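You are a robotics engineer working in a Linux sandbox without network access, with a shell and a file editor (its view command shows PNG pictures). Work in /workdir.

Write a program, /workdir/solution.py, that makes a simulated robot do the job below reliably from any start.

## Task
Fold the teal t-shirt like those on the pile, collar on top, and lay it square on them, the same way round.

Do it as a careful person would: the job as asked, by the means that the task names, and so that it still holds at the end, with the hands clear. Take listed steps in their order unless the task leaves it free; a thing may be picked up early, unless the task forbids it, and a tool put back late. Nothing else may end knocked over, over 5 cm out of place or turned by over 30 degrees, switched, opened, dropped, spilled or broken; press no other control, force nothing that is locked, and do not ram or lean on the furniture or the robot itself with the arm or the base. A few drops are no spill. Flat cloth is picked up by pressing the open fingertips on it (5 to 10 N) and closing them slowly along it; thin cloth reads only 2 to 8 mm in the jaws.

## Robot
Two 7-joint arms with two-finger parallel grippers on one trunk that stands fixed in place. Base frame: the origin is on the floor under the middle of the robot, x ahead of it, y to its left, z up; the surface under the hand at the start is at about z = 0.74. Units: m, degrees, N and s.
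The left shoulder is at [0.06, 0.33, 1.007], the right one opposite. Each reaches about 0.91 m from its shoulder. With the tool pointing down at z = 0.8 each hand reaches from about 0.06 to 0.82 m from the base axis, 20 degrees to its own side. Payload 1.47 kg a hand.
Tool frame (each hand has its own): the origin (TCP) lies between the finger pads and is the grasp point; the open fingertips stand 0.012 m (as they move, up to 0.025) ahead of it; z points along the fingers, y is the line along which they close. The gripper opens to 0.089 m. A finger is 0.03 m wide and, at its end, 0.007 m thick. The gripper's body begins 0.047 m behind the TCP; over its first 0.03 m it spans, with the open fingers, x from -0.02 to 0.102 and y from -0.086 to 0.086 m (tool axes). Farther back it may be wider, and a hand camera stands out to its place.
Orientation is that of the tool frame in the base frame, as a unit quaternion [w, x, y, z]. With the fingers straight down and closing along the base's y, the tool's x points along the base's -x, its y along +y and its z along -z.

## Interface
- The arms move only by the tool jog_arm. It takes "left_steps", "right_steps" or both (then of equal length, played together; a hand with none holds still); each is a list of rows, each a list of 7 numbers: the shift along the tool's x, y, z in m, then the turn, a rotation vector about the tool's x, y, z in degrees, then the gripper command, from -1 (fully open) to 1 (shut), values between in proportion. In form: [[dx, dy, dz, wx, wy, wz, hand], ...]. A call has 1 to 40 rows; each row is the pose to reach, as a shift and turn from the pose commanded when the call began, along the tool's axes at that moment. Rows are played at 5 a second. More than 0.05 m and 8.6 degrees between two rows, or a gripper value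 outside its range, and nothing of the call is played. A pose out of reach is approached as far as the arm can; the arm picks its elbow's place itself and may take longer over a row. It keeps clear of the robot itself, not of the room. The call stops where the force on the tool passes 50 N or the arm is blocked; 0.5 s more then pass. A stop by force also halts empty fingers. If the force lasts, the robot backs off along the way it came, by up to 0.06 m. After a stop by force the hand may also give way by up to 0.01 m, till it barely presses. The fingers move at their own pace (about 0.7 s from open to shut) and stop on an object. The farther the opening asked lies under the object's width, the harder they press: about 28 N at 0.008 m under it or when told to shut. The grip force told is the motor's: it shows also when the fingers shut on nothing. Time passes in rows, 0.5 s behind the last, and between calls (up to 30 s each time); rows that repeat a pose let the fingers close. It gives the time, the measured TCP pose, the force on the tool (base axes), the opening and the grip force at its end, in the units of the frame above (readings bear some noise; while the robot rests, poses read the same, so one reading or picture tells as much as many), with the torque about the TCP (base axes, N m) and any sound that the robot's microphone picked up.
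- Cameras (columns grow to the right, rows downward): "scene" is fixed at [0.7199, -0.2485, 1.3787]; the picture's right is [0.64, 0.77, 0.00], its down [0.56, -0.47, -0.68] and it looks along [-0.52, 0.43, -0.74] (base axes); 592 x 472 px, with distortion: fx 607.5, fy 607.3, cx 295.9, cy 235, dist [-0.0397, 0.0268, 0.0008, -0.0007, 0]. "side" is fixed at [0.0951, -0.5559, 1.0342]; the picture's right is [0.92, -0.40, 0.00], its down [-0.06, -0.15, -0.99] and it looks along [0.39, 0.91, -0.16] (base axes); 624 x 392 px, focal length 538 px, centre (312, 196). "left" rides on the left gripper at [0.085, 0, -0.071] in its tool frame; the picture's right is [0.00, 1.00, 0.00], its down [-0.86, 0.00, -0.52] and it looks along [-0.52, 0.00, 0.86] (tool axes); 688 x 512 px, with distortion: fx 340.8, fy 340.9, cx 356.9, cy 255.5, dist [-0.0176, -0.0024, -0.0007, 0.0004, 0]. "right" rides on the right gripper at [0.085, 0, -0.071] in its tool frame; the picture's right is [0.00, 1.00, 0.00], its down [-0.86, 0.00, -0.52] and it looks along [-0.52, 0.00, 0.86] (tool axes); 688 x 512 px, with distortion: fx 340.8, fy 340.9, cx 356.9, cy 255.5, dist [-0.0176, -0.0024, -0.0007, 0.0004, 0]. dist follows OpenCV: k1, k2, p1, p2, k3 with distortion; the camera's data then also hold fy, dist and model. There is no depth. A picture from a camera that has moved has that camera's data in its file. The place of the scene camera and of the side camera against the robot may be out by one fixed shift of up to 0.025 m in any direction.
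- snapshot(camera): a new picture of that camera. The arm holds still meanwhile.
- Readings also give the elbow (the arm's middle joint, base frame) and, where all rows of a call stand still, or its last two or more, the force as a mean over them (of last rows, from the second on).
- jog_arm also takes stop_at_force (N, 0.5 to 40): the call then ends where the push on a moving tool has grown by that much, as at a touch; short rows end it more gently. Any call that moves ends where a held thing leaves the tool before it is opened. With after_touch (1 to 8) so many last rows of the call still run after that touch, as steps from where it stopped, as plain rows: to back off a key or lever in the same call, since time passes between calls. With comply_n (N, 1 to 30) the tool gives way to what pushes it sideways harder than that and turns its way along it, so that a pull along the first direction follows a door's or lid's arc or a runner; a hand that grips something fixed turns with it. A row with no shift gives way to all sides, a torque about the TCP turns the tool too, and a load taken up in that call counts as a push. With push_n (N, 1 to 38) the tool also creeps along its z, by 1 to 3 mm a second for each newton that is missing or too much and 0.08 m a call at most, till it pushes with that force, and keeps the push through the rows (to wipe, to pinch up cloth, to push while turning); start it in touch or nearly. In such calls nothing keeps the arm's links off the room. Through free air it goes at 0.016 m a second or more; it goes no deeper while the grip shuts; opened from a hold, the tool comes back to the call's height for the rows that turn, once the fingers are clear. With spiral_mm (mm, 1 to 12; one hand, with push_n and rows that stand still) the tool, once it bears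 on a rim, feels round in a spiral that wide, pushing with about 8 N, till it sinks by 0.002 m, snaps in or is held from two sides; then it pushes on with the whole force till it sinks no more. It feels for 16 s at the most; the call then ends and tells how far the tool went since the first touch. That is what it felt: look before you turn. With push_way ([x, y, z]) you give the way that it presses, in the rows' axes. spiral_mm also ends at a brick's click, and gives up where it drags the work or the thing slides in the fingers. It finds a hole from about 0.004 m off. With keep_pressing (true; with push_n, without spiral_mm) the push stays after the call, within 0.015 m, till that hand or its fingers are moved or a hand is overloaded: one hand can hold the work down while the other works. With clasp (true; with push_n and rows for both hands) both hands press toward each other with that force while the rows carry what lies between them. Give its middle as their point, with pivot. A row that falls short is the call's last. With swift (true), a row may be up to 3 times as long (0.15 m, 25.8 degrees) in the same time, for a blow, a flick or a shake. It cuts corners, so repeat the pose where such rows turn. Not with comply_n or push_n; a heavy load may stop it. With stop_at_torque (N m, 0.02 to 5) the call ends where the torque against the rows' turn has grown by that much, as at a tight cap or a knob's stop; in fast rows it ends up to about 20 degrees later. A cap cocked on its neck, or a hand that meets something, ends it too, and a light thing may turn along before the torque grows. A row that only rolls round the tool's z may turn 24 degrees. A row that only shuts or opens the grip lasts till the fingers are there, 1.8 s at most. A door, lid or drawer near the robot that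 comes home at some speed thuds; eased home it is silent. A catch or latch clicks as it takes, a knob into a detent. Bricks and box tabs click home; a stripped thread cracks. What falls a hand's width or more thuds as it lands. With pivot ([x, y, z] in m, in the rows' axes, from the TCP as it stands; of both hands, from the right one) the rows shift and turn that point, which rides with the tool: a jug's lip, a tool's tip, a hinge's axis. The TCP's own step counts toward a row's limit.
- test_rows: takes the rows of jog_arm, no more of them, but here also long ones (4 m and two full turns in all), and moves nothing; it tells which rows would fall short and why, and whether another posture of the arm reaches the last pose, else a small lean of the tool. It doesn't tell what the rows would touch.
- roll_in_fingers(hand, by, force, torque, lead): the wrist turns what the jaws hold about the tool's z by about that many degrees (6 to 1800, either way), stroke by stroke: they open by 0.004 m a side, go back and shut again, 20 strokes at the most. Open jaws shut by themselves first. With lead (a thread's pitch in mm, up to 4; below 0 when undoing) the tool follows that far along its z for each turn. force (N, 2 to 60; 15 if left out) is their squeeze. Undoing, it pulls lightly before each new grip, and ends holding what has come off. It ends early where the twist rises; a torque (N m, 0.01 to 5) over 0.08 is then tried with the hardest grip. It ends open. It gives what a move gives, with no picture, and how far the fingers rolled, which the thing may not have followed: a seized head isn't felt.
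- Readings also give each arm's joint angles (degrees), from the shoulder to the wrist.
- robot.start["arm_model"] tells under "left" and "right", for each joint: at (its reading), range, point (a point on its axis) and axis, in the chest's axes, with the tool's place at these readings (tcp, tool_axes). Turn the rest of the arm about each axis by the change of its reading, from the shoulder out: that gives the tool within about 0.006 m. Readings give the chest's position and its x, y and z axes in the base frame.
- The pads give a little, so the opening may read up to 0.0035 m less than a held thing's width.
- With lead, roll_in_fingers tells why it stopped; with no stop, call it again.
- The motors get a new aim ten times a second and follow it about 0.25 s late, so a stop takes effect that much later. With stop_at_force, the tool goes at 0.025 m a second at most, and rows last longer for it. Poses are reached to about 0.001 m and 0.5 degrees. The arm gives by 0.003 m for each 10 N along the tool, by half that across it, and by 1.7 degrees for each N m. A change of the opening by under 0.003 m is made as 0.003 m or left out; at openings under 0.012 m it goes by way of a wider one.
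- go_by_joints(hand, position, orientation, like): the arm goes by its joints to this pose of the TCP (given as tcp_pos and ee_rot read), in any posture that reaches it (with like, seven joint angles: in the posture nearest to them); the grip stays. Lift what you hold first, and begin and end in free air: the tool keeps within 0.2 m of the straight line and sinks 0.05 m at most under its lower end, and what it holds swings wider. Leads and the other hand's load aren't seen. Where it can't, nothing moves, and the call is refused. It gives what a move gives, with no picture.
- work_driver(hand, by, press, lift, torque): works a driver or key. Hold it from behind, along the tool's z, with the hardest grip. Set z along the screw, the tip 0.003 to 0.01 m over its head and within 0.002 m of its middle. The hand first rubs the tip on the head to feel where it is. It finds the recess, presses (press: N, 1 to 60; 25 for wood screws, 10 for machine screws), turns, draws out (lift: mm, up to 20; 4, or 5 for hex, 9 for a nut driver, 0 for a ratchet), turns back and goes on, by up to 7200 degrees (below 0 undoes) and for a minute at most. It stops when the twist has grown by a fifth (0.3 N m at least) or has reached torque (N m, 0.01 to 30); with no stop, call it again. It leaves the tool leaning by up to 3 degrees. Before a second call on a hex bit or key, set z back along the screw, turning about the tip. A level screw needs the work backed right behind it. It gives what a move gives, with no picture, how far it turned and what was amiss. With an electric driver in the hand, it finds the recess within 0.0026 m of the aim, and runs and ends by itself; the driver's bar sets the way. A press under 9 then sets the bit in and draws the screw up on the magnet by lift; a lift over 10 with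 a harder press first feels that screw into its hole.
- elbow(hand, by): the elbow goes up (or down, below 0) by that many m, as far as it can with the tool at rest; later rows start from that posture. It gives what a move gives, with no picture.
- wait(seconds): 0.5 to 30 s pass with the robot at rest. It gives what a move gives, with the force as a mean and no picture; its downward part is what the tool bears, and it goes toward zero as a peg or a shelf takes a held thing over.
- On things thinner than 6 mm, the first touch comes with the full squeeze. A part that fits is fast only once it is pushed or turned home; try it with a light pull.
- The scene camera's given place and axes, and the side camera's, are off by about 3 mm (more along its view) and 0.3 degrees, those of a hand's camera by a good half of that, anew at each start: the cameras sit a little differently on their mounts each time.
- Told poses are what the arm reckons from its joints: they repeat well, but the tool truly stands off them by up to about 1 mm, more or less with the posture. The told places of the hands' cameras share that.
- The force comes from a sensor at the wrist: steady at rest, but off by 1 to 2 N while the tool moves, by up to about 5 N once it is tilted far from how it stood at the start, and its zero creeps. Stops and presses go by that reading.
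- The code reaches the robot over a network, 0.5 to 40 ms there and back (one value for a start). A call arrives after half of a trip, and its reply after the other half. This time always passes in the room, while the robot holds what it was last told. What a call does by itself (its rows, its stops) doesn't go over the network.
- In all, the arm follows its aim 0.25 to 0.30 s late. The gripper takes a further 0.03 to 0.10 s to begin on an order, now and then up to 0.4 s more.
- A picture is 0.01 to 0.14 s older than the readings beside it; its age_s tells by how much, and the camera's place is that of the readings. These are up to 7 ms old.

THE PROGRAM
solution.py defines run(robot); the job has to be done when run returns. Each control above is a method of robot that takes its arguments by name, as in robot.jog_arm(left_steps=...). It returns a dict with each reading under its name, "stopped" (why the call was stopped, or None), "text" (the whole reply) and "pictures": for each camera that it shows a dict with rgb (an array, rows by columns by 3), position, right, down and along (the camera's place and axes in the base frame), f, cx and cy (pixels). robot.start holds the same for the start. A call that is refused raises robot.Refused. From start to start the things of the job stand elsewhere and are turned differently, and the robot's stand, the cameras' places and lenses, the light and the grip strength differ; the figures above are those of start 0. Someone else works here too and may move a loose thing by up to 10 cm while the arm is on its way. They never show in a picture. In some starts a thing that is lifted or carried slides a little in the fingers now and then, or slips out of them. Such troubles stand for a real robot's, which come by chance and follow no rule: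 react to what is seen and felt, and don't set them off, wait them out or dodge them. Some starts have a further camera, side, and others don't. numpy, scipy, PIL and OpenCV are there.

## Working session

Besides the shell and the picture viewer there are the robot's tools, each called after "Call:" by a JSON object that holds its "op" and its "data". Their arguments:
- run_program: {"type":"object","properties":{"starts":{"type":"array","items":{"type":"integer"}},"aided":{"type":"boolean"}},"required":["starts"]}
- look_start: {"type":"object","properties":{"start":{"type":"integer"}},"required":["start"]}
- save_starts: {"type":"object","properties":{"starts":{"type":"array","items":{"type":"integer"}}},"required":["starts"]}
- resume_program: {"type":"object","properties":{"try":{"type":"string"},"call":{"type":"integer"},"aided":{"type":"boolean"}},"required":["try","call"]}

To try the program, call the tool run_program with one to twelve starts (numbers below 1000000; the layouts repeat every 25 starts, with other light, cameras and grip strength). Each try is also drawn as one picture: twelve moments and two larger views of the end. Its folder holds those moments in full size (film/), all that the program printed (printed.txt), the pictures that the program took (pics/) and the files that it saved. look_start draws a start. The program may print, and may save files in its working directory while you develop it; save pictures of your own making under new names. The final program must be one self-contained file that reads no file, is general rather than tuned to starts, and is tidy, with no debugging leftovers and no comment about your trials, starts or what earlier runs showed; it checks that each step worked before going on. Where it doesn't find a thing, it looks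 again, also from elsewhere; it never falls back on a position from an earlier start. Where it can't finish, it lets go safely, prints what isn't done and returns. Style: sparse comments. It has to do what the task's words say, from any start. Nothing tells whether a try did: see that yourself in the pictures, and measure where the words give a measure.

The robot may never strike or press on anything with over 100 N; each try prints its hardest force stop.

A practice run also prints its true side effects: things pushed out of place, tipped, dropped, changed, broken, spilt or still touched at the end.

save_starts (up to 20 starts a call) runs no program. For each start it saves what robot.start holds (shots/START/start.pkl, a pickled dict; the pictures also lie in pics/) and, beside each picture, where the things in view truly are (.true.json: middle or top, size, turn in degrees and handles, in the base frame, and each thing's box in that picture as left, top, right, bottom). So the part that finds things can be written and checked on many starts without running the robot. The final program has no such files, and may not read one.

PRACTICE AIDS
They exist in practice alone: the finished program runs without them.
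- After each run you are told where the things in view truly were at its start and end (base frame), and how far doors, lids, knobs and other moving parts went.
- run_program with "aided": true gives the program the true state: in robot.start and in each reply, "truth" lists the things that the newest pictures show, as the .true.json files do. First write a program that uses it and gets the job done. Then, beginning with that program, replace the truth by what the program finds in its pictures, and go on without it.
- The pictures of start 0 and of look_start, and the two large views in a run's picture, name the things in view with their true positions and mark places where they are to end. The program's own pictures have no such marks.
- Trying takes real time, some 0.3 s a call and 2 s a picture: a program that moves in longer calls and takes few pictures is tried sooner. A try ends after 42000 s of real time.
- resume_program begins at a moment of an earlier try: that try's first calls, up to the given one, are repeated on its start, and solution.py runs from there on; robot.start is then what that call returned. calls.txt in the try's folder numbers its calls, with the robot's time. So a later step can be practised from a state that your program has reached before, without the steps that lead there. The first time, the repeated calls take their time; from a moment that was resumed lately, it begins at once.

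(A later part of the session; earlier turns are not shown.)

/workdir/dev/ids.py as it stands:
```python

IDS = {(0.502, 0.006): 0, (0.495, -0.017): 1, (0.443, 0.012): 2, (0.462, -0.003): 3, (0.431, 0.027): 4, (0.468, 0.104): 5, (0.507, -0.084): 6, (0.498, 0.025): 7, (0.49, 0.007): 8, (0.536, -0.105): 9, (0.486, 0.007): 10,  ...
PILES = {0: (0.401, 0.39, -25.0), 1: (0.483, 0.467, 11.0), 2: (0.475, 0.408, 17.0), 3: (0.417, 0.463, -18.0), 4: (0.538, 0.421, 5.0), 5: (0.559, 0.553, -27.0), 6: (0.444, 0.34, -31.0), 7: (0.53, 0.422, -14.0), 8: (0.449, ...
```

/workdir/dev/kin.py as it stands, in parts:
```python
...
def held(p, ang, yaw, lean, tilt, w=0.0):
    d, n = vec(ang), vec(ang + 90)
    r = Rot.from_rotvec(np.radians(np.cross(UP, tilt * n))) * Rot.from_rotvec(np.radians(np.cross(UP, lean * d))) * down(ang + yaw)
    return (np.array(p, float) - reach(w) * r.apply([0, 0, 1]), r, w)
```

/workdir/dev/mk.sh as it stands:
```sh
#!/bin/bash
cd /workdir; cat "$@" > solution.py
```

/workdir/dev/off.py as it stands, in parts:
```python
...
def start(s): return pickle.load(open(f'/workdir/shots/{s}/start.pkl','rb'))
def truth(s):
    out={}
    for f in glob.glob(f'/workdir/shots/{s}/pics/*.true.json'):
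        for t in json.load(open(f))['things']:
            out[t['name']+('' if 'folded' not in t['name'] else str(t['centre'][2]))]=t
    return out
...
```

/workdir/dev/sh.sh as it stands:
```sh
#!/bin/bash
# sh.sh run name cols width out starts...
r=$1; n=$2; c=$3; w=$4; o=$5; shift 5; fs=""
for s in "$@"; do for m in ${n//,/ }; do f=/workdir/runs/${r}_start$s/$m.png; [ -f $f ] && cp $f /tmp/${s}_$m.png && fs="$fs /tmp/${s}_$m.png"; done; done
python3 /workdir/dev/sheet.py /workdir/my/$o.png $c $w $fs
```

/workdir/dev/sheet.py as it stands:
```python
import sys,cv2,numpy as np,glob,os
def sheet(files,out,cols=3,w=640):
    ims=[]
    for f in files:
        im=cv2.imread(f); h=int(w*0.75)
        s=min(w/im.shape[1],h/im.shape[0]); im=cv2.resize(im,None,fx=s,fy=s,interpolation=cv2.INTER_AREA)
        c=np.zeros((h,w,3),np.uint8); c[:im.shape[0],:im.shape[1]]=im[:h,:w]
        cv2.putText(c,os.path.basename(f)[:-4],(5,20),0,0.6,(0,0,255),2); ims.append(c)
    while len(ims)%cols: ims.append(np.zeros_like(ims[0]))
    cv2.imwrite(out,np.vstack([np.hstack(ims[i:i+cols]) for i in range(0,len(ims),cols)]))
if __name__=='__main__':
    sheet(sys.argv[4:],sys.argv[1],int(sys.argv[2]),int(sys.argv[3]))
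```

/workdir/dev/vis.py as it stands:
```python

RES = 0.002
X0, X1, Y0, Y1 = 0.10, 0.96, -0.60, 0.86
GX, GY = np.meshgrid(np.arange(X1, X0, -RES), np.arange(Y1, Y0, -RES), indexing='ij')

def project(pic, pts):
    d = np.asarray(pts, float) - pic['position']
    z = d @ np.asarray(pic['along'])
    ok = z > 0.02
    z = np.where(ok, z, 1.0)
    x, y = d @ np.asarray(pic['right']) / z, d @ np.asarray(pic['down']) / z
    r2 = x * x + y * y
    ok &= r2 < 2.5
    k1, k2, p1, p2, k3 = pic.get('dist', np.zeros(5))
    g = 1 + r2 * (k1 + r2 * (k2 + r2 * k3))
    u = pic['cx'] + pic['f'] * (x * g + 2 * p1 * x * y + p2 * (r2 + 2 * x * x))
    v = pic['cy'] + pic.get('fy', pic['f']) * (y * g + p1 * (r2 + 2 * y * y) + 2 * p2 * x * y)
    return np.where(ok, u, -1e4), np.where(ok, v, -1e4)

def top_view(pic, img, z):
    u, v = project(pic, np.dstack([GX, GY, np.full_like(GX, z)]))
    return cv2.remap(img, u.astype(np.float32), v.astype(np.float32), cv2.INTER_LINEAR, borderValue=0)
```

```bash
cd /workdir; python3 - <<'E'
exec(open('/workdir/dev/off.py').read())
for s in range(25):
    t=truth(s); sh=t['teal t-shirt']; c=np.array(sh['own_corners']); hem=(c[0]+c[1])/2; u=np.array(sh['neck'])-hem
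    tin=t.get('steriliser tin',{})
    print(s,np.round(hem,3),'yaw %.1f L %.3f W %.3f S %.3f'%(np.degrees(np.arctan2(u[1],u[0])),np.linalg.norm(u[:2]),np.linalg.norm(c[0]-c[1]),np.linalg.norm(c[2]-c[3])),tin.get('centre'),[k for k in t if 'shirt' not in k and 'tin' not in k],[ (v['centre'],v['yaw']) for k,v in t.items() if 'folded' in k])
E
```

```text
0 [0.27  0.01  0.742] yaw -1.3 L 0.435 W 0.333 S 0.504 [0.413, -0.405, 0.765] [] [([0.401, 0.39, 0.771], -115.0), ([0.4, 0.399, 0.75], -117.0)]
1 [ 0.264 -0.026  0.742] yaw 2.2 L 0.435 W 0.333 S 0.504 [0.413, -0.405, 0.765] [] [([0.483, 0.467, 0.771], -79.0), ([0.482, 0.477, 0.75], -81.0)]
2 [0.212 0.005 0.742] yaw 1.8 L 0.434 W 0.333 S 0.505 [0.413, -0.405, 0.765] [] [([0.475, 0.408, 0.771], -73.0), ([0.473, 0.415, 0.75], -75.0)]
3 [ 0.231 -0.011  0.742] yaw 2.2 L 0.434 W 0.333 S 0.503 [0.413, -0.405, 0.765] [] [([0.417, 0.463, 0.771], -108.0), ([0.415, 0.468, 0.75], -111.0)]
4 [0.2   0.026 0.742] yaw 0.1 L 0.435 W 0.333 S 0.504 [0.413, -0.405, 0.765] [] [([0.538, 0.421, 0.771], -85.0), ([0.539, 0.427, 0.75], -88.0)]
5 [0.238 0.083 0.742] yaw 5.2 L 0.434 W 0.332 S 0.505 [0.413, -0.305, 0.765] [] [([0.559, 0.553, 0.771], -117.0), ([0.557, 0.562, 0.75], -120.0)]
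6 [ 0.276 -0.092  0.742] yaw 1.8 L 0.434 W 0.333 S 0.505 [0.413, -0.505, 0.765] [] [([0.444, 0.34, 0.771], -121.0), ([0.442, 0.348, 0.75], -123.0)]
7 [0.267 0.043 0.742] yaw -4.4 L 0.434 W 0.333 S 0.505 [0.413, -0.405, 0.765] [] [([0.53, 0.422, 0.771], -104.0), ([0.528, 0.424, 0.75], -106.0)]
8 [0.262 0.046 0.742] yaw -9.6 L 0.434 W 0.334 S 0.504 [0.413, -0.405, 0.765] [] [([0.449, 0.454, 0.771], -86.0), ([0.449, 0.46, 0.75], -88.0)]
9 [ 0.306 -0.086  0.742] yaw -4.6 L 0.434 W 0.333 S 0.504 [0.463, -0.505, 0.765] [] [([0.422, 0.32, 0.771], -88.0), ([0.42, 0.324, 0.75], -90.0)]
10 [ 0.258 -0.03   0.742] yaw 9.1 L 0.434 W 0.333 S 0.504 [0.413, -0.405, 0.765] [] [([0.492, 0.434, 0.771], -113.0), ([0.491, 0.443, 0.75], -116.0)]
11 [0.237 0.083 0.742] yaw 5.9 L 0.434 W 0.333 S 0.504 [0.413, -0.305, 0.765] [] [([0.373, 0.534, 0.771], -97.0), ([0.371, 0.532, 0.75], -100.0)]
12 [ 0.292 -0.118  0.742] yaw -1.3 L 0.435 W 0.333 S 0.504 [0.463, -0.505, 0.765] [] []
13 [ 0.278 -0.034  0.742] yaw 0.9 L 0.435 W 0.332 S 0.504 [0.413, -0.405, 0.765] [] [([0.518, 0.41, 0.771], -110.0), ([0.516, 0.417, 0.75], -112.0)]
14 [ 0.286 -0.114  0.742] yaw 8.8 L 0.435 W 0.333 S 0.505 [0.413, -0.505, 0.765] [] [([0.443, 0.321, 0.771], -105.0), ([0.441, 0.324, 0.75], -108.0)]
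15 [ 0.26  -0.021  0.742] yaw 4.7 L 0.434 W 0.332 S 0.505 [0.413, -0.405, 0.765] [] [([0.511, 0.43, 0.771], -87.0), ([0.51, 0.434, 0.75], -89.0)]
16 [0.265 0.049 0.742] yaw -9.3 L 0.434 W 0.332 S 0.505 [0.413, -0.405, 0.765] [] [([0.508, 0.411, 0.771], -98.0), ([0.506, 0.409, 0.75], -101.0)]
17 [ 0.27  -0.026  0.742] yaw 3.0 L 0.435 W 0.332 S 0.505 [0.413, -0.405, 0.765] [] [([0.472, 0.483, 0.771], -99.0), ([0.47, 0.482, 0.75], -102.0)]
18 [0.224 0.044 0.742] yaw 0.3 L 0.435 W 0.333 S 0.504 [0.413, -0.355, 0.765] [] [([0.471, 0.528, 0.771], -100.0), ([0.47, 0.527, 0.75], -103.0)]
19 [0.25  0.036 0.742] yaw 0.9 L 0.435 W 0.333 S 0.505 [0.413, -0.405, 0.765] [] [([0.409, 0.446, 0.771], -70.0), ([0.406, 0.451, 0.75], -73.0)]
20 [0.237 0.006 0.742] yaw -2.4 L 0.434 W 0.333 S 0.504 [0.413, -0.405, 0.765] [] [([0.556, 0.397, 0.771], -71.0), ([0.554, 0.403, 0.75], -73.0)]
21 [0.272 0.048 0.742] yaw -1.9 L 0.435 W 0.333 S 0.504 [0.413, -0.405, 0.765] [] [([0.511, 0.407, 0.771], -79.0), ([0.511, 0.416, 0.75], -82.0)]
22 [0.286 0.025 0.742] yaw 0.1 L 0.435 W 0.333 S 0.504 [0.413, -0.405, 0.765] [] [([0.419, 0.438, 0.771], -99.0), ([0.418, 0.436, 0.75], -102.0)]
23 [ 0.206 -0.004  0.742] yaw -0.2 L 0.435 W 0.333 S 0.505 [0.413, -0.455, 0.765] [] [([0.541, 0.367, 0.771], -85.0), ([0.541, 0.373, 0.75], -87.0)]
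24 [0.274 0.052 0.742] yaw -5.1 L 0.434 W 0.332 S 0.505 [0.463, -0.405, 0.765] [] [([0.446, 0.473, 0.771], -65.0), ([0.443, 0.473, 0.75], -67.0)]
```

```bash
cd /workdir; cat > dev/p_head.py <<'E'
"""Folds the t-shirt with two hands and lays it square on the pile.

Both sides are folded under by lifting the shirt along a crease and laying it down again. The strip
is then lifted by its middle, which halves it, and laid on the pile with the collar half on top.
"""
import cv2
import numpy as np
from scipy.optimize import least_squares
from scipy.spatial.transform import Rotation as Rot

HANDS = ('left', 'right')
UP = np.array([0.0, 0.0, 1.0])
TABLE = 0.74
WIDE_OPEN = 0.089

E
cat > dev/p_arms.py <<'E'

class Trouble(Exception):
    pass


def heading(angle):
    return np.array([np.cos(np.radians(angle)), np.sin(np.radians(angle)), 0.0])


class Frame:
    """A place on the table: u runs along `angle`, v to the left of it."""

    def __init__(self, origin, angle):
        self.origin, self.angle = np.array(origin, float), float(angle)
        self.u, self.v = heading(angle), heading(angle + 90)

    def at(self, u=0.0, v=0.0, z=0.0):
        return self.origin + u * self.u + v * self.v + z * UP

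    def local(self, points):
        return (np.asarray(points)[..., :2] - self.origin[:2]) @ np.array([self.u[:2], self.v[:2]]).T


# ---------------------------------------------------------------- arms

def tool(tips, line, flip=0, lean=0.0, tilt=0.0, opening=0.0):
    """Pose with the fingertips at `tips`, closing across `line`; the wrist leans along it and tilts to its left."""
    rot = (Rot.from_rotvec(-np.radians(tilt) * heading(line)) * Rot.from_rotvec(np.radians(lean) * heading(line + 90))
           * Rot.from_euler('z', line + flip, degrees=True) * Rot.from_quat([0, 1, 0, 0]))
    ahead = np.interp(opening, [0.02, 0.05, 0.07, WIDE_OPEN], [0.025, 0.0228, 0.0185, 0.012])
    return np.array(tips, float) - ahead * rot.apply(UP), rot, opening


class Arms:
    def __init__(self, robot):
        self.robot, self.state = robot, robot.start
        self.asked = {h: WIDE_OPEN for h in HANDS}

    def pose(self, hand):
        rot = Rot.from_quat(np.roll(self.state[hand + '_ee_rot'], -1))
        return np.array(self.state[hand + '_tcp_pos'], float), rot, self.asked[hand]

    def rows(self, paths):
        steps = {}
        for hand, path in paths.items():
            here, rot, _ = self.pose(hand)
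            back = rot.inv()
            steps[hand + '_steps'] = [[*map(float, back.apply(p - here)), *map(float, (back * r).as_rotvec(degrees=True)),
                                       float(np.clip(1 - 2 * w / WIDE_OPEN, -1, 1))] for p, r, w in path]
        return steps

    def can_reach(self, stops):
        return 'every row' in self.robot.test_rows(**self.rows({h: [s[h] for s in stops] for h in stops[0]}))['text']

    def play(self, paths, **options):
        for i in range(0, len(next(iter(paths.values()))), 40):
            part = {h: path[i:i + 40] for h, path in paths.items()}
            self.state = self.robot.jog_arm(**self.rows(part), **options)
            self.asked.update({h: path[-1][2] for h, path in part.items()})
            if self.state['stopped']:
                return False
        return 'out of reach' not in self.state['text']

    def go(self, stops, step=0.04, turn=7.5):
        """Moves through `stops`, each a dict of poses by hand; tells whether all were reached."""
        last = {h: self.pose(h) for h in stops[0]}
        paths = {h: [] for h in last}
        for stop in stops:
            turns = {h: (last[h][1].inv() * stop[h][1]).as_rotvec() for h in last}
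            count = int(np.ceil(max(max(np.linalg.norm(stop[h][0] - last[h][0]) / step,
                                        np.degrees(np.linalg.norm(turns[h])) / turn, 1) for h in last)))
            for h, (p, r, w) in last.items():
                paths[h] += [(p + t * (stop[h][0] - p), r * Rot.from_rotvec(t * turns[h]), w + t * (stop[h][2] - w))
                             for t in np.arange(1, count + 1) / count]
            last = stop
        return self.play(paths)

    def swing(self, hand, pose, like):
        """Goes through free air to `pose`, in the posture nearest to the joint angles `like`."""
        self.state = self.robot.go_by_joints(hand=hand, position=pose[0].tolist(),
                                             orientation=np.roll(pose[1].as_quat(), 1).tolist(), like=like)

    def pinch(self):
        paths = {}
        for hand in HANDS:
            p, r, w = self.pose(hand)
            paths[hand] = [(p, r, w * part) for part in (1, 1, 1, 0.75, 0.5, 0.25, 0, 0)]
        self.play(paths, push_n=7)

    def picture(self, camera):
        return self.robot.snapshot(camera=camera)['pictures'][camera]

E
cat > dev/d1.py <<'E'

import json
exec_ids = None
VH, VC = 0.09, 0.076
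DZ = 0.035
F = open('log.txt', 'w')
def log(a, tag):
    r = a.state
    print('%-8s' % tag, 't=%5.1f' % r['clock'], *['| %s %s' % (np.round(a.pose(h)[0], 3), np.round(r[h + '_joint angles']).astype(int)) for h in HANDS], file=F, flush=True)
    extra = [l for l in r['text'].split('\n') if not l.startswith(('clock', 'left_', 'right_', 'chest', 'left joints', 'right joints'))]
    if extra:
        print('     ', extra, file=F, flush=True)
        if 'reach' in ' '.join(extra) or r['stopped']: print(tag, ' '.join(extra)[:200])
def save(a, tag, c):
    p = a.picture(c)
    cv2.imwrite(f'{tag}_{c}.png', p['rgb'][:, :, ::-1])
    json.dump({k: np.asarray(v).tolist() for k, v in p.items() if k != 'rgb'}, open(f'{tag}_{c}.json', 'w'))
def ends(c, line, tilt=0, w=0):
    d = 0.19 * heading(line)
    return {'left': tool(c - d, line, 180, 0, tilt, w), 'right': tool(c + d, line, 0, 0, tilt, w)}
def middle(c, line, tl=0, tr=0, w=0):
    d = heading(line)
    return {'left': tool(c + 0.055 * d, line, 180, 12, tl, w), 'right': tool(c - 0.058 * d, line, 180, -38, tr, w)}
def run(robot):
    a = Arms(robot)
    T = [t for t in robot.start['truth'] if t['name'] == 'teal t-shirt'][0]
    k = IDS[tuple(T['centre'][:2])]
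    c = np.array(T['own_corners']); hem = (c[0] + c[1]) / 2; u = np.array(T['neck']) - hem
    S = Frame([hem[0], hem[1], TABLE + DZ], np.degrees(np.arctan2(u[1], u[0])))
    a.go([{'left': tool((0.355, 0.27, 1.19), 0, opening=WIDE_OPEN), 'right': tool((0.355, -0.15, 1.19), 0, opening=WIDE_OPEN)}], step=0.045); log(a, 'survey')
    save(a, 's', 'left'); save(a, 's', 'right')
    PILES[12] = (0.45, 0.30, 0)
    px, py, pa = PILES[k]
    P = Frame([px, py, 0.782 + DZ], pa)
    a.swing('left', tool(P.at(0, -0.02, 0.2), pa - 90, opening=WIDE_OPEN), [7, 15, -19, 135, -7, 66, 57]); log(a, 'pileview')
    save(a, 'p', 'left')
    dl = np.degrees(np.arctan2(VH - VC, 0.38))
    c = S.at(0.21, -(VH + VC) / 2); line = S.angle + dl
    W = 0.05
    hv = ends(c + 0.12 * UP, line, 0, WIDE_OPEN)
    a.swing('right', hv['right'], [-16, 51, 40, 79, -34, 63, -150]); log(a, 'r')
    a.swing('left', hv['left'], [28, 23, 31, 129, -22, 33, 75]); log(a, 'l')
    a.go([ends(c + 0.007 * UP, line, 0, W)]); log(a, 'low')
    yc = S.at(0.23)[1]; ys = yc - np.clip(yc, -0.03, 0.03)
    Z = TABLE + DZ; A = -90 + dl
    def L(x, y, z, ang, tilt=0, w=0): return ends(np.array([x, y, Z + z]), ang, tilt, w)
    a.go([L(c[0], c[1] + 0.02, 0.09, line), L(c[0] - 0.01, c[1] + 0.07, 0.2, line - 5), L(0.46, yc, 0.29 - DZ, -20)], step=0.035); log(a, 'up')
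    a.go([L(0.46, yc, 0.35 - DZ, -35), L(0.47, yc, 0.36 - DZ, -45), L(0.50, ys, 0.36 - DZ, -60)], step=0.035); log(a, 'up2')
    a.go([L(0.55, ys, 0.36 - DZ, -75, -10), L(0.62, ys, 0.36 - DZ, A, -20), L(0.71, ys, 0.35 - DZ, A, -30)], step=0.035); log(a, 'hang')
    x1 = 0.39
    a.go([L(0.56, ys, 0.16, A, -25), L(x1 + 0.02, ys, 0.02, A, -15), L(x1, ys, 0.008, A, -15), L(x1 - 0.035, ys, 0.025, A, -10, 0.025)]); log(a, 'down')
    a.go([L(x1 - 0.02, ys, 0.07, A, 0, W), {'left': tool((0.52, ys + 0.15, 1.04), -90, 180, opening=WIDE_OPEN), 'right': tool((0.52, ys - 0.15, 1.04), -90, opening=WIDE_OPEN)}], step=0.045); log(a, 'look')
    x2 = 0.535; A = -90 - dl
    a.go([L(x2, ys, 0.009, A, 0, W)]); log(a, 'low2')
    a.go([L(x2 - 0.135, ys, 0.15, A)]); log(a, 'up3')
    a.go([L(x2 + 0.015, ys, 0.009, A, 15), L(x2 + 0.05, ys, 0.025, A, 10, 0.025)]); log(a, 'down2')
    a.go([{'left': tool((0.49, ys + 0.15, 1.04), -90, 180, opening=WIDE_OPEN), 'right': tool((0.49, ys - 0.15, 1.04), -90, opening=WIDE_OPEN)}], step=0.045); log(a, 'look2')
    m = np.array([0.49, ys, Z])
    hv = middle(m + 0.12 * UP, 0, w=WIDE_OPEN)
    a.swing('left', tool((0.6, ys + 0.15, 0.95), 0, 180, opening=WIDE_OPEN), [30, 35, 0, 90, 0, 60, 20]); log(a, 'l')
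    a.swing('right', hv['right'], [11, 23, 40, 135, -99, 42, 133]); log(a, 'r')
    a.go([hv, middle(m + 0.02 * UP, 0, w=0.07)]); log(a, 'low3')
    a.go([middle(m + 0.12 * UP, 0, 5, 5), middle(m + [0.01, 0.02, 0.23 - DZ], 0, 10, 10)]); log(a, 'hang2')
    B = 90 + pa
    top = P.at(0.10, 0, 0.25 - DZ)
    def via(t, x): return np.array([x, ys + 0.02 + t * (top[1] - 0.1 - ys), 1.03])
    a.go([middle(via(0.3, 0.53), 15, 10, 10), middle(via(0.55, 0.56), 40, 12, 15)]); log(a, 'mid0')
    a.go([middle(via(0.7, 0.56), min(B, 75), 15, 20)]); log(a, 'mid')
    def lay(TR, sh):
        return [middle(*x) for x in [(P.at(0.10 - sh, -sh, 0.25 - DZ), B, 20, TR), (P.at(0.10 - sh, -sh, 0.175), B, 20, TR), (P.at(0, -sh / 2, 0.10), B, 20, (TR + 15) / 2),
                (P.at(-0.065, 0, 0.04), B, 15, 15 + (TR - 15) / 5), (P.at(-0.085, 0, 0.02), B, 12, 15), (P.at(-0.12, 0, 0.03), B, 8, 12)]]
    for TR, sh in ((25, 0), (40, 0), (55, 0), (65, 0), (65, 0.007), (70, 0.014), (70, 0.021)):
        if a.can_reach(lay(TR, sh - 0.004)): break
    print('TR', TR, sh)
    Ls = lay(TR, sh)
    a.go(Ls[:1], turn=6); log(a, 'over')
    a.go(Ls[1:3], turn=6); log(a, 'half')
    a.go(Ls[3:], turn=6); log(a, 'laid')
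E
dev/mk.sh dev/p_head.py dev/p_arms.py dev/ids.py dev/d1.py; python3 - <<'E'
exec(open('/workdir/dev/kin.py').read())
old=held((0.4,0.1,0.9),30,-180,-40,25,0.06)
src=open('/workdir/dev/p_head.py').read()+open('/workdir/dev/p_arms.py').read(); g={}; exec(src,g)
new=g['tool']((0.4,0.1,0.9),30,180,-40,25,0.06)
print(old[0]-new[0],(old[1].inv()*new[1]).magnitude())
E
```

```text
[0. 0. 0.] 1.7608938668935867e-16
```

Call:
{"op": "run_program", "data": {"starts": [0,1,2,3,4,5,6,7,8,9,10,11], "aided": true}}

```text
start 0: the program ran to its end; ended at 55 s after 27 calls; force stops 0; side effects: none; picture: runs/011_start0/film.png
truly, at the start (base frame, m): teal t-shirt middle [0.502, 0.006, 0.742], its own corners (two of the hem, then the upper outer ends) [[0.274, 0.177, 0.742], [0.267, -0.156, 0.742], [0.611, -0.249, 0.743], [0.622, 0.255, 0.743]], the middle of its top edge [0.705, 0.001, 0.742], 100% lying open; folded teal t-shirt middle [0.401, 0.39, 0.771], turned -115.0 degrees; folded teal t-shirt middle [0.4, 0.399, 0.75], turned -117.0 degrees; steriliser tin middle [0.413, -0.405, 0.765], turned -90.0 degrees
truly, at the end (base frame, m): teal t-shirt middle [0.502, 0.006, 0.742], its own corners (two of the hem, then the upper outer ends) [[0.274, 0.177, 0.742], [0.267, -0.156, 0.742], [0.611, -0.249, 0.743], [0.622, 0.255, 0.743]], the middle of its top edge [0.705, 0.001, 0.742], 100% lying open; folded teal t-shirt middle [0.401, 0.39, 0.771], turned -115.0 degrees; folded teal t-shirt middle [0.4, 0.399, 0.75], turned -117.0 degrees
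TR 25 0

start 1: the program ran to its end; ended at 64 s after 31 calls; force stops 0; side effects: none; picture: runs/011_start1/film.png
truly, at the start (base frame, m): teal t-shirt middle [0.495, -0.017, 0.742], its own corners (two of the hem, then the upper outer ends) [[0.257, 0.141, 0.742], [0.27, -0.192, 0.742], [0.619, -0.265, 0.742], [0.599, 0.239, 0.743]], the middle of its top edge [0.698, -0.009, 0.742], 100% lying open; steriliser tin middle [0.413, -0.405, 0.765], turned -90.0 degrees; folded teal t-shirt middle [0.483, 0.467, 0.771], turned -79.0 degrees; folded teal t-shirt middle [0.482, 0.477, 0.75], turned -81.0 degrees
truly, at the end (base frame, m): teal t-shirt middle [0.495, -0.017, 0.742], its own corners (two of the hem, then the upper outer ends) [[0.257, 0.141, 0.742], [0.27, -0.192, 0.742], [0.619, -0.265, 0.742], [0.599, 0.239, 0.743]], the middle of its top edge [0.698, -0.009, 0.742], 100% lying open; folded teal t-shirt middle [0.483, 0.467, 0.771], turned -79.0 degrees; folded teal t-shirt middle [0.482, 0.477, 0.75], turned -81.0 degrees
TR 65 0.007

start 2: the program ran to its end; ended at 58 s after 28 calls; force stops 0; side effects: none; picture: runs/011_start2/film.png
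truly, at the start (base frame, m): teal t-shirt middle [0.443, 0.012, 0.742], its own corners (two of the hem, then the upper outer ends) [[0.207, 0.171, 0.742], [0.217, -0.162, 0.742], [0.565, -0.237, 0.743], [0.55, 0.268, 0.743]], the middle of its top edge [0.646, 0.018, 0.742], 100% lying open; steriliser tin middle [0.413, -0.405, 0.765], turned -90.0 degrees; folded teal t-shirt middle [0.475, 0.408, 0.771], turned -73.0 degrees; folded teal t-shirt middle [0.473, 0.415, 0.75], turned -75.0 degrees
truly, at the end (base frame, m): teal t-shirt middle [0.443, 0.012, 0.742], its own corners (two of the hem, then the upper outer ends) [[0.207, 0.171, 0.742], [0.217, -0.162, 0.742], [0.565, -0.237, 0.743], [0.55, 0.268, 0.743]], the middle of its top edge [0.646, 0.018, 0.742], 100% lying open; folded teal t-shirt middle [0.475, 0.408, 0.771], turned -73.0 degrees; folded teal t-shirt middle [0.473, 0.415, 0.75], turned -75.0 degrees
TR 40 0

start 3: the program ran to its end; ended at 59 s after 27 calls; force stops 0; side effects: none; picture: runs/011_start3/film.png
truly, at the start (base frame, m): teal t-shirt middle [0.462, -0.003, 0.742], its own corners (two of the hem, then the upper outer ends) [[0.225, 0.155, 0.742], [0.237, -0.178, 0.742], [0.586, -0.251, 0.743], [0.565, 0.252, 0.743]], the middle of its top edge [0.665, 0.005, 0.742], 100% lying open; steriliser tin middle [0.413, -0.405, 0.765], turned -90.0 degrees; folded teal t-shirt middle [0.417, 0.463, 0.771], turned -108.0 degrees; folded teal t-shirt middle [0.415, 0.468, 0.75], turned -111.0 degrees
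truly, at the end (base frame, m): teal t-shirt middle [0.462, -0.003, 0.742], its own corners (two of the hem, then the upper outer ends) [[0.225, 0.155, 0.742], [0.237, -0.178, 0.742], [0.586, -0.251, 0.743], [0.565, 0.252, 0.743]], the middle of its top edge [0.665, 0.005, 0.742], 100% lying open; folded teal t-shirt middle [0.417, 0.463, 0.771], turned -108.0 degrees; folded teal t-shirt middle [0.415, 0.468, 0.75], turned -111.0 degrees
TR 25 0

start 4: the program ran to its end; ended at 59 s after 29 calls; force stops 0; side effects: none; picture: runs/011_start4/film.png
truly, at the start (base frame, m): teal t-shirt middle [0.431, 0.027, 0.742], its own corners (two of the hem, then the upper outer ends) [[0.199, 0.193, 0.742], [0.2, -0.14, 0.742], [0.547, -0.225, 0.743], [0.545, 0.279, 0.743]], the middle of its top edge [0.634, 0.027, 0.742], 100% lying open; steriliser tin middle [0.413, -0.405, 0.765], turned -90.0 degrees; folded teal t-shirt middle [0.538, 0.421, 0.771], turned -85.0 degrees; folded teal t-shirt middle [0.539, 0.427, 0.75], turned -88.0 degrees
truly, at the end (base frame, m): teal t-shirt middle [0.431, 0.027, 0.742], its own corners (two of the hem, then the upper outer ends) [[0.199, 0.193, 0.742], [0.2, -0.14, 0.742], [0.547, -0.225, 0.743], [0.545, 0.279, 0.743]], the middle of its top edge [0.634, 0.027, 0.742], 100% lying open; folded teal t-shirt middle [0.538, 0.421, 0.771], turned -85.0 degrees; folded teal t-shirt middle [0.539, 0.427, 0.75], turned -88.0 degrees
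TR 55 0

start 5: the program ran to its end; ended at 58 s after 33 calls; force stops 0; side effects: none; picture: runs/011_start5/film.png
truly, at the start (base frame, m): teal t-shirt middle [0.468, 0.104, 0.742], its own corners (two of the hem, then the upper outer ends) [[0.223, 0.249, 0.742], [0.253, -0.082, 0.742], [0.605, -0.137, 0.743], [0.56, 0.366, 0.743]], the middle of its top edge [0.67, 0.123, 0.742], 100% lying open; folded teal t-shirt middle [0.559, 0.553, 0.771], turned -117.0 degrees; folded teal t-shirt middle [0.557, 0.562, 0.75], turned -120.0 degrees; steriliser tin middle [0.413, -0.305, 0.765], turned -90.0 degrees
truly, at the end (base frame, m): teal t-shirt middle [0.468, 0.104, 0.742], its own corners (two of the hem, then the upper outer ends) [[0.223, 0.249, 0.742], [0.253, -0.082, 0.742], [0.605, -0.137, 0.743], [0.56, 0.366, 0.743]], the middle of its top edge [0.67, 0.123, 0.742], 100% lying open; folded teal t-shirt middle [0.559, 0.553, 0.771], turned -117.0 degrees; folded teal t-shirt middle [0.557, 0.562, 0.75], turned -120.0 degrees
up right hand out of reach, approached as far as the arm can: row 5 (row 5: the arm is stretched; short by 0.03 m and 1.0 degrees)
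up2 right hand out of reach, approached as far as the arm can: row 4 (row 4: the arm is stretched; short by 0.019 m and 4.0 degrees)
TR 70 0.021
over right hand out of reach, approached as far as the arm can: row 6 (row 6: the arm is stretched; short by 0.011 m and 3.0 degrees)
half right hand out of reach, approached as far as the arm can: row 1 (row 1: the arm is stretched; short by 0.021 m and 5.0 degrees)
laid right hand out of reach, approached as far as the arm can: row 1 (row 1: the arm is stretched; short by 0.033 m and 3.0 degrees)

start 6: the program ran to its end; ended at 57 s after 27 calls; force stops 0; side effects: none; picture: runs/011_start6/film.png
truly, at the start (base frame, m): teal t-shirt middle [0.507, -0.084, 0.742], its own corners (two of the hem, then the upper outer ends) [[0.271, 0.075, 0.742], [0.281, -0.258, 0.742], [0.629, -0.333, 0.743], [0.613, 0.172, 0.743]], the middle of its top edge [0.71, -0.078, 0.742], 100% lying open; folded teal t-shirt middle [0.444, 0.34, 0.771], turned -121.0 degrees; folded teal t-shirt middle [0.442, 0.348, 0.75], turned -123.0 degrees; steriliser tin middle [0.413, -0.505, 0.765], turned -90.0 degrees
truly, at the end (base frame, m): teal t-shirt middle [0.507, -0.084, 0.742], its own corners (two of the hem, then the upper outer ends) [[0.271, 0.075, 0.742], [0.281, -0.258, 0.742], [0.629, -0.333, 0.743], [0.613, 0.172, 0.743]], the middle of its top edge [0.71, -0.078, 0.742], 100% lying open; folded teal t-shirt middle [0.444, 0.34, 0.771], turned -121.0 degrees; folded teal t-shirt middle [0.442, 0.348, 0.75], turned -123.0 degrees
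TR 25 0

start 7: the program ran to its end; ended at 61 s after 27 calls; force stops 0; side effects: none; picture: runs/011_start7/film.png
truly, at the start (base frame, m): teal t-shirt middle [0.498, 0.025, 0.742], its own corners (two of the hem, then the upper outer ends) [[0.28, 0.209, 0.742], [0.254, -0.123, 0.742], [0.593, -0.235, 0.743], [0.632, 0.268, 0.743]], the middle of its top edge [0.7, 0.01, 0.742], 100% lying open; steriliser tin middle [0.413, -0.405, 0.765], turned -90.0 degrees; folded teal t-shirt middle [0.53, 0.422, 0.771], turned -104.0 degrees; folded teal t-shirt middle [0.528, 0.424, 0.75], turned -106.0 degrees
truly, at the end (base frame, m): teal t-shirt middle [0.498, 0.025, 0.742], its own corners (two of the hem, then the upper outer ends) [[0.28, 0.209, 0.742], [0.254, -0.123, 0.742], [0.593, -0.235, 0.743], [0.632, 0.268, 0.743]], the middle of its top edge [0.7, 0.01, 0.742], 100% lying open; folded teal t-shirt middle [0.53, 0.422, 0.771], turned -104.0 degrees; folded teal t-shirt middle [0.528, 0.424, 0.75], turned -106.0 degrees
TR 25 0

start 8: the program ran to its end; ended at 63 s after 28 calls; force stops 0; side effects: none; picture: runs/011_start8/film.png
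truly, at the start (base frame, m): teal t-shirt middle [0.49, 0.007, 0.742], its own corners (two of the hem, then the upper outer ends) [[0.29, 0.21, 0.742], [0.234, -0.119, 0.742], [0.56, -0.261, 0.743], [0.645, 0.236, 0.743]], the middle of its top edge [0.69, -0.027, 0.742], 100% lying open; folded teal t-shirt middle [0.449, 0.454, 0.771], turned -86.0 degrees; steriliser tin middle [0.413, -0.405, 0.765], turned -90.0 degrees; folded teal t-shirt middle [0.449, 0.46, 0.75], turned -88.0 degrees
truly, at the end (base frame, m): teal t-shirt middle [0.49, 0.007, 0.742], its own corners (two of the hem, then the upper outer ends) [[0.29, 0.21, 0.742], [0.234, -0.119, 0.742], [0.56, -0.261, 0.743], [0.645, 0.236, 0.743]], the middle of its top edge [0.69, -0.027, 0.742], 100% lying open; folded teal t-shirt middle [0.449, 0.454, 0.771], turned -86.0 degrees; folded teal t-shirt middle [0.449, 0.46, 0.75], turned -88.0 degrees
TR 40 0

start 9: the program ran to its end; ended at 60 s after 27 calls; force stops 0; side effects: none; picture: runs/011_start9/film.png
truly, at the start (base frame, m): teal t-shirt middle [0.536, -0.105, 0.742], its own corners (two of the hem, then the upper outer ends) [[0.319, 0.08, 0.742], [0.292, -0.252, 0.742], [0.63, -0.365, 0.743], [0.671, 0.137, 0.743]], the middle of its top edge [0.738, -0.121, 0.742], 100% lying open; folded teal t-shirt middle [0.422, 0.32, 0.771], turned -88.0 degrees; folded teal t-shirt middle [0.42, 0.324, 0.75], turned -90.0 degrees; steriliser tin middle [0.463, -0.505, 0.765], turned -90.0 degrees
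truly, at the end (base frame, m): teal t-shirt middle [0.536, -0.105, 0.742], its own corners (two of the hem, then the upper outer ends) [[0.319, 0.08, 0.742], [0.292, -0.252, 0.742], [0.63, -0.365, 0.743], [0.671, 0.137, 0.743]], the middle of its top edge [0.738, -0.121, 0.742], 100% lying open; folded teal t-shirt middle [0.422, 0.32, 0.771], turned -88.0 degrees; folded teal t-shirt middle [0.42, 0.324, 0.75], turned -90.0 degrees
TR 25 0

start 10: the program ran to its end; ended at 56 s after 27 calls; force stops 0; side effects: none; picture: runs/011_start10/film.png
truly, at the start (base frame, m): teal t-shirt middle [0.486, 0.007, 0.742], its own corners (two of the hem, then the upper outer ends) [[0.231, 0.135, 0.742], [0.284, -0.194, 0.742], [0.639, -0.224, 0.743], [0.559, 0.274, 0.743]], the middle of its top edge [0.686, 0.039, 0.742], 100% lying open; steriliser tin middle [0.413, -0.405, 0.765], turned -90.0 degrees; folded teal t-shirt middle [0.492, 0.434, 0.771], turned -113.0 degrees; folded teal t-shirt middle [0.491, 0.443, 0.75], turned -116.0 degrees
truly, at the end (base frame, m): teal t-shirt middle [0.486, 0.007, 0.742], its own corners (two of the hem, then the upper outer ends) [[0.231, 0.135, 0.742], [0.284, -0.194, 0.742], [0.639, -0.224, 0.743], [0.559, 0.274, 0.743]], the middle of its top edge [0.686, 0.039, 0.742], 100% lying open; folded teal t-shirt middle [0.492, 0.434, 0.771], turned -113.0 degrees; folded teal t-shirt middle [0.491, 0.443, 0.75], turned -116.0 degrees
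up right hand out of reach, approached as far as the arm can: row 7 (row 7: the arm is stretched; short by 0.018 m and 1.0 degrees)
TR 25 0

start 11: the program ran to its end; ended at 57 s after 29 calls; force stops 0; side effects: none; picture: runs/011_start11/film.png
truly, at the start (base frame, m): teal t-shirt middle [0.467, 0.108, 0.742], its own corners (two of the hem, then the upper outer ends) [[0.22, 0.249, 0.742], [0.254, -0.082, 0.742], [0.607, -0.131, 0.743], [0.555, 0.37, 0.743]], the middle of its top edge [0.669, 0.128, 0.742], 100% lying open; folded teal t-shirt middle [0.373, 0.534, 0.771], turned -97.0 degrees; folded teal t-shirt middle [0.371, 0.532, 0.75], turned -100.0 degrees; steriliser tin middle [0.413, -0.305, 0.765], turned -90.0 degrees
truly, at the end (base frame, m): teal t-shirt middle [0.467, 0.108, 0.742], its own corners (two of the hem, then the upper outer ends) [[0.22, 0.249, 0.742], [0.254, -0.082, 0.742], [0.607, -0.131, 0.743], [0.555, 0.37, 0.743]], the middle of its top edge [0.669, 0.128, 0.742], 100% lying open; folded teal t-shirt middle [0.373, 0.534, 0.771], turned -97.0 degrees; folded teal t-shirt middle [0.371, 0.532, 0.75], turned -100.0 degrees
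up right hand out of reach, approached as far as the arm can: row 4 (row 4: the arm is stretched; short by 0.01 m and 0.0 degrees)
up2 right hand out of reach, approached as far as the arm can: row 5 (row 5: the arm is stretched; short by 0.019 m and 4.0 degrees)
TR 55 0
```

```bash
cd /workdir; for s in 0 1 4 5 9 10; do echo "== $s"; grep -v '^   ' runs/011_start$s/log.txt | sed -E 's/\| \[[^]]*\] /| /g' | tr -s ' ' ; done | paste - - | cut -c1-200
```

```text
== 0	survey t= 1.6 | [ 36 -29 -15 103 -8 105 -159] | [ 50 -20 -14 97 -5 102 -143]
pileview t= 6.7 | [ -9 -28 2 133 1 75 57] | [ 50 -20 -14 97 -5 102 -143]	r t= 8.9 | [ -9 -28 2 133 1 75 57] | [ -1 49 42 65 -31 77 -144]
l t= 10.7 | [ 37 4 24 123 -2 53 64] | [ -1 49 42 65 -31 76 -144]	low t= 11.8 | [ 44 15 17 128 -7 38 67] | [ -1 55 38 72 -34 64 -141]
up t= 14.6 | [ 40 -28 7 128 3 79 26] | [ 8 43 38 47 -25 96 -125]	up2 t= 16.8 | [ 41 -18 -13 108 -4 89 -31] | [ -7 22 34 65 -12 96 -96]
hang t= 19.5 | [ 34 12 -21 90 -5 50 -72] | [-13 17 32 86 -20 52 -68]	down t= 23.4 | [ 43 -19 -18 165 -25 26 -41] | [ 0 -19 31 164 12 23 -73]
look t= 25.6 | [ 48 3 -28 100 2 78 -70] | [ -4 4 26 99 -2 78 -67]	low2 t= 27.6 | [ 43 22 -28 120 14 41 -86] | [ -4 18 21 124 -10 39 -64]
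up3 t= 29.3 | [ 49 -19 -25 138 -9 60 -63] | [ -5 -22 25 140 11 61 -74]	down2 t= 31.9 | [ 37 36 -29 94 20 66 -91] | [ -4 32 22 99 -9 61 -67]
look2 t= 33.8 | [ 55 -3 -31 106 -2 77 -66] | [ -5 -3 27 106 1 77 -68]	l t= 36.1 | [ 29 20 -13 93 4 68 15] | [ -5 -3 27 106 1 77 -68]
r t= 40.2 | [ 29 20 -13 93 4 68 15] | [ 25 -1 24 138 -62 32 100]	low3 t= 42.4 | [35 41 -5 83 10 67 26] | [ 27 14 22 136 -85 32 123]
hang2 t= 44.0 | [28 28 -3 75 16 84 22] | [ 29 -3 27 124 -46 52 80]	mid0 t= 45.9 | [ 17 15 -13 85 20 81 40] | [ 24 7 25 111 -40 32 31]
mid t= 47.3 | [ 17 2 -16 105 19 66 58] | [ 15 10 31 112 -21 18 -11]	over t= 49.7 | [ 12 -12 -29 117 18 67 40] | [ 42 26 23 87 -48 34 18]
half t= 52.3 | [ 5 -21 -33 142 15 53 28] | [ 53 33 17 92 -60 29 40]	laid t= 54.7 | [ -6 -22 -35 152 0 54 26] | [ 63 41 16 88 -64 27 56]
== 1	survey t= 3.0 | [ 36 -29 -15 104 -8 105 -159] | [ -28 -28 38 96 18 106 -168]
pileview t= 8.6 | [-13 -7 -2 114 0 73 86] | [ -28 -28 38 96 18 106 -168]	r t= 11.6 | [-13 -7 -2 114 0 73 86] | [ -4 47 43 69 -31 75 -147]
l t= 13.6 | [ 46 10 18 116 -4 55 70] | [ -4 47 43 69 -31 75 -147]	low t= 14.9 | [ 47 20 17 121 -8 40 73] | [ -4 54 39 75 -35 63 -145]
up t= 18.3 | [ 44 -24 6 126 2 78 30] | [ 4 41 39 51 -24 95 -127]	up2 t= 21.2 | [ 44 -18 -14 109 -4 89 -30] | [ -7 23 35 64 -13 96 -96]
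hang t= 24.5 | [ 35 12 -23 90 -4 50 -72] | [-14 16 33 87 -20 51 -68]	down t= 29.2 | [ 44 -20 -20 166 -26 27 -40] | [ 1 -19 29 164 10 24 -71]
look t= 31.6 | [ 50 4 -30 99 2 78 -70] | [ -4 3 26 100 -1 78 -68]	low2 t= 33.6 | [ 44 22 -29 120 16 42 -87] | [ -4 18 21 124 -10 40 -64]
up3 t= 35.3 | [ 53 -20 -28 138 -11 60 -61] | [ -4 -22 25 140 10 61 -74]	down2 t= 37.3 | [ 39 37 -32 94 22 66 -92] | [ -4 32 21 98 -9 61 -68]
look2 t= 39.8 | [ 55 -3 -32 106 -2 77 -66] | [ -4 -3 26 106 2 77 -68]	l t= 43.0 | [ 29 20 -12 93 5 68 15] | [ -4 -3 26 106 2 77 -68]
r t= 47.1 | [ 29 20 -12 92 5 68 15] | [ 21 -1 28 138 -61 31 99]	low3 t= 49.4 | [35 41 -5 83 10 66 27] | [ 23 14 26 136 -87 32 124]
hang2 t= 51.1 | [28 28 -3 74 16 85 21] | [ 25 -2 32 124 -46 53 80]	mid0 t= 54.0 | [ 11 15 -15 85 20 83 33] | [ 25 20 34 94 -51 42 40]
mid t= 56.4 | [ 10 -2 -19 108 18 66 58] | [ 11 32 47 90 -39 29 -9]	over t= 59.6 | [ -1 -1 -28 109 20 58 62] | [ 44 69 29 36 -69 12 -30]
half t= 62.3 | [ 1 -13 -32 139 18 39 55] | [ 36 60 35 64 -66 14 -16]	laid t= 64.2 | [ -8 -21 -30 154 6 43 59] | [ 28 60 50 80 -49 23 -19]
== 4	survey t= 1.6 | [ 37 -29 -16 104 -8 104 -159] | [ 84 -27 -35 97 -16 105 -132]
pileview t= 7.2 | [ 1 1 -10 105 0 74 86] | [ 84 -27 -35 97 -16 105 -132]	r t= 9.8 | [ 1 1 -10 105 0 74 86] | [ -6 38 46 85 -29 69 -138]
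l t= 12.2 | [ 49 -4 18 132 2 52 69] | [ -6 38 46 85 -29 69 -138]	low t= 14.2 | [ 49 8 18 138 -4 35 73] | [ -5 46 42 91 -34 57 -135]
up t= 17.1 | [ 48 -31 0 131 0 80 28] | [ 13 48 38 38 -28 100 -124]	up2 t= 19.2 | [ 51 -19 -20 108 -6 89 -28] | [ -7 23 36 64 -14 97 -95]
hang t= 22.1 | [ 46 13 -35 91 0 49 -75] | [-15 16 34 87 -20 51 -68]	down t= 25.4 | [ 51 -21 -27 165 -31 28 -36] | [ 1 -19 30 164 12 24 -73]
look t= 27.8 | [ 59 4 -39 99 3 78 -70] | [ -6 4 28 99 -2 78 -67]	low2 t= 30.5 | [ 50 24 -35 120 20 43 -90] | [ -5 19 22 124 -11 40 -63]
up3 t= 32.2 | [ 61 -22 -36 137 -14 61 -58] | [ -6 -23 27 140 11 60 -74]	down2 t= 35.5 | [ 44 39 -38 94 27 67 -95] | [ -5 32 23 99 -10 62 -67]
look2 t= 38.0 | [ 67 -4 -43 106 -2 77 -65] | [ -6 -3 28 107 2 76 -69]	l t= 40.4 | [ 29 20 -12 93 4 68 16] | [ -6 -3 28 106 2 76 -69]
r t= 45.2 | [ 29 20 -12 93 4 68 16] | [ 23 -2 25 138 -61 31 99]	low3 t= 47.5 | [35 41 -4 83 10 68 26] | [ 25 14 24 136 -86 32 124]
hang2 t= 49.2 | [28 28 -3 74 15 84 22] | [ 27 -2 29 124 -46 53 80]	mid0 t= 51.3 | [ 14 15 -14 86 21 82 36] | [ 24 14 31 102 -46 38 37]
mid t= 52.9 | [ 13 -3 -17 110 18 64 62] | [ 6 24 46 99 -28 24 -17]	over t= 54.9 | [ 2 9 -26 98 25 60 60] | [ 39 67 31 36 -51 20 -42]
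half t= 56.6 | [ 2 -4 -25 131 26 40 52] | [ 33 56 32 68 -53 15 -21]	laid t= 59.2 | [ 2 -13 -30 147 11 42 58] | [ 26 55 44 84 -42 18 -19]
== 5	survey t= 2.0 | [-52 -39 34 102 22 110 163] | [ 25 -20 4 98 2 102 -150]
pileview t= 5.3 | [-22 10 -1 94 0 76 40] | [ 25 -20 4 97 2 102 -150]	r t= 7.7 | [-22 10 -1 94 0 76 40] | [ 17 58 39 46 -33 84 -143]
l t= 10.8 | [ 57 -10 2 138 0 52 65] | [ 17 58 39 46 -33 84 -143]	low t= 12.7 | [ 56 3 3 144 0 33 66] | [ 14 62 37 57 -34 70 -141]
up t= 14.8 | [ 56 -23 -1 144 -1 59 60] | [ 28 67 33 23 -30 93 -146]	up2 t= 16.3 | [ 55 -38 -12 137 -7 80 29] | [ 27 60 31 20 -27 102 -129]
hang t= 20.9 | [ 58 14 -57 94 11 48 -88] | [ 2 20 24 80 -23 55 -61]	down t= 25.5 | [ 49 -31 -45 169 -47 32 -41] | [ 10 -10 28 156 -3 25 -51]
look t= 27.7 | [ 76 -3 -62 104 -3 77 -75] | [ 10 10 21 92 -3 79 -59]	low2 t= 29.8 | [ 57 26 -51 123 30 44 -106] | [ 9 22 16 118 -10 41 -56]
up3 t= 32.1 | [ 64 -33 -47 140 -26 66 -60] | [ 10 -14 21 133 6 60 -59]	down2 t= 35.4 | [ 47 42 -50 97 33 69 -106] | [ 8 35 16 92 -5 63 -63]
look2 t= 38.0 | [ 82 -17 -61 111 -15 78 -64] | [ 11 4 20 99 -2 78 -59]	l t= 40.1 | [ 26 16 -17 98 5 66 8] | [ 11 4 20 98 -2 78 -59]
r t= 44.9 | [ 26 16 -17 98 5 66 8] | [ -3 19 64 123 -72 51 107]	low3 t= 47.1 | [33 34 -9 94 11 63 19] | [ 7 32 54 124 -90 53 122]
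hang2 t= 48.8 | [26 22 -8 84 16 84 14] | [ 5 20 65 108 -62 71 91]	mid0 t= 51.0 | [ 10 16 -20 84 22 86 27] | [ 15 40 63 81 -74 62 46]
mid t= 52.3 | [ 9 6 -24 99 22 74 40] | [ 12 47 66 78 -74 51 20]	over t= 55.0 | [ -2 22 -30 80 33 83 26] | [ 55 71 47 22 -97 60 4]
half t= 56.9 | [ -4 24 -30 78 34 83 24] | [ 56 72 47 21 -97 60 3]	laid t= 57.6 | [ -5 23 -31 83 34 81 21] | [ 56 72 47 21 -97 60 3]
== 9	survey t= 1.6 | [ 61 -34 -28 103 -16 107 -148] | [ 81 -26 -33 97 -14 104 -133]
pileview t= 7.1 | [ -2 -22 6 129 2 74 94] | [ 81 -26 -33 97 -14 104 -133]	r t= 9.8 | [ -2 -22 6 129 2 74 94] | [ -13 47 41 69 -30 75 -151]
l t= 12.6 | [56 22 8 98 -3 60 62] | [ -13 47 41 69 -30 75 -151]	low t= 14.5 | [ 57 30 7 104 -5 46 64] | [ -13 52 38 76 -33 62 -148]
up t= 17.2 | [ 51 -10 8 113 1 76 38] | [ -11 31 41 67 -20 89 -134]	up2 t= 20.2 | [ 44 -10 -8 102 -2 88 -24] | [ -17 19 35 70 -10 94 -104]
hang t= 23.6 | [ 38 17 -20 83 -7 53 -64] | [-21 13 31 91 -12 49 -79]	down t= 28.3 | [ 49 -11 -11 157 -18 27 -34] | [-10 -25 30 169 22 25 -93]
look t= 30.5 | [ 46 10 -19 92 3 79 -63] | [-18 -2 30 104 1 77 -78]	low2 t= 33.3 | [ 45 25 -22 114 13 43 -77] | [-20 17 28 127 -13 39 -70]
up3 t= 35.6 | [ 53 -11 -21 131 -4 60 -57] | [-18 -27 27 143 14 63 -89]	down2 t= 38.2 | [ 38 39 -23 88 18 67 -82] | [-16 30 27 102 -13 61 -72]
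look2 t= 40.3 | [ 52 4 -22 98 2 78 -60] | [-20 -8 31 111 5 77 -80]	l t= 42.7 | [25 25 0 84 0 70 25] | [-20 -8 31 110 4 77 -80]
r t= 46.9 | [25 25 0 84 0 70 25] | [ 21 -12 18 149 -61 23 93]	low3 t= 49.2 | [34 51 4 66 4 73 36] | [ 18 5 21 146 -96 24 128]
hang2 t= 50.8 | [27 38 8 60 10 87 31] | [ 26 -15 22 137 -42 44 72]	mid0 t= 53.1 | [13 17 -2 83 18 79 47] | [ 28 0 16 119 -33 27 24]
mid t= 54.7 | [ 13 -2 -5 110 16 60 74] | [ 22 5 20 116 18 18 -56]	over t= 56.3 | [ 3 -19 -14 128 13 54 72] | [ 36 26 18 90 6 22 -56]
half t= 58.1 | [ 0 -34 -16 158 12 39 68] | [ 38 24 22 112 9 4 -54]	laid t= 60.4 | [-10 -47 -13 172 5 50 69] | [ 43 24 26 125 12 -6 -46]
== 10	survey t= 1.6 | [ 36 -29 -15 103 -8 105 -159] | [ 83 -26 -34 97 -15 105 -132]
pileview t= 6.7 | [ -7 -9 -5 116 -1 73 56] | [ 83 -26 -34 97 -15 105 -132]	r t= 9.1 | [ -6 -9 -5 116 -1 73 56] | [ 3 52 43 60 -33 79 -151]
l t= 11.8 | [ 47 10 16 115 -4 55 76] | [ 3 52 43 60 -33 79 -151]	low t= 13.8 | [ 48 20 15 121 -8 40 80] | [ 2 57 40 68 -36 66 -149]
up t= 16.1 | [ 43 -11 15 123 3 68 62] | [ 21 60 37 26 -32 98 -150]	up2 t= 18.9 | [ 44 -18 -15 109 -4 89 -30] | [ -4 22 31 64 -11 96 -96]
hang t= 21.5 | [ 40 13 -28 90 -2 50 -73] | [ -8 15 26 87 -17 51 -70]	down t= 25.4 | [ 46 -20 -21 165 -27 27 -39] | [ 6 -18 24 164 6 24 -69]
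look t= 27.6 | [ 52 4 -31 99 2 78 -70] | [ 4 3 18 100 -1 78 -68]	low2 t= 29.6 | [ 45 22 -30 120 16 42 -87] | [ 0 18 17 124 -9 39 -65]
up3 t= 31.4 | [ 52 -20 -28 138 -10 60 -62] | [ 2 -21 20 140 8 61 -72]	down2 t= 33.9 | [ 39 37 -31 94 22 66 -92] | [ 0 31 16 99 -6 61 -69]
look2 t= 35.7 | [ 58 -4 -34 107 -2 76 -65] | [ 1 -3 21 106 1 77 -68]	l t= 38.1 | [ 29 20 -13 93 4 68 16] | [ 1 -2 21 105 1 77 -68]
r t= 42.1 | [ 29 20 -13 93 4 68 16] | [ 32 -1 17 138 -61 32 99]	low3 t= 44.5 | [35 41 -5 83 10 67 26] | [ 33 13 15 136 -85 30 124]
hang2 t= 46.1 | [28 28 -3 74 16 85 22] | [ 35 -2 21 124 -46 52 80]	mid0 t= 48.3 | [ 15 15 -14 85 21 82 37] | [ 31 10 21 106 -42 34 34]
mid t= 50.5 | [ 15 1 -17 106 19 66 57] | [ 19 15 30 105 -24 21 -10]	over t= 52.1 | [ 1 10 -26 95 29 73 33] | [ 46 48 20 53 -39 41 -2]
half t= 54.5 | [ -2 2 -28 122 28 57 20] | [ 53 48 13 69 -46 29 18]	laid t= 56.3 | [ -6 -1 -32 134 15 54 19] | [ 62 53 11 69 -46 25 32]
```

```bash
cd /workdir; dev/sh.sh 011 s_right,s_left,p_left 3 560 a1 0 5 9
```

```text
(no output)
```

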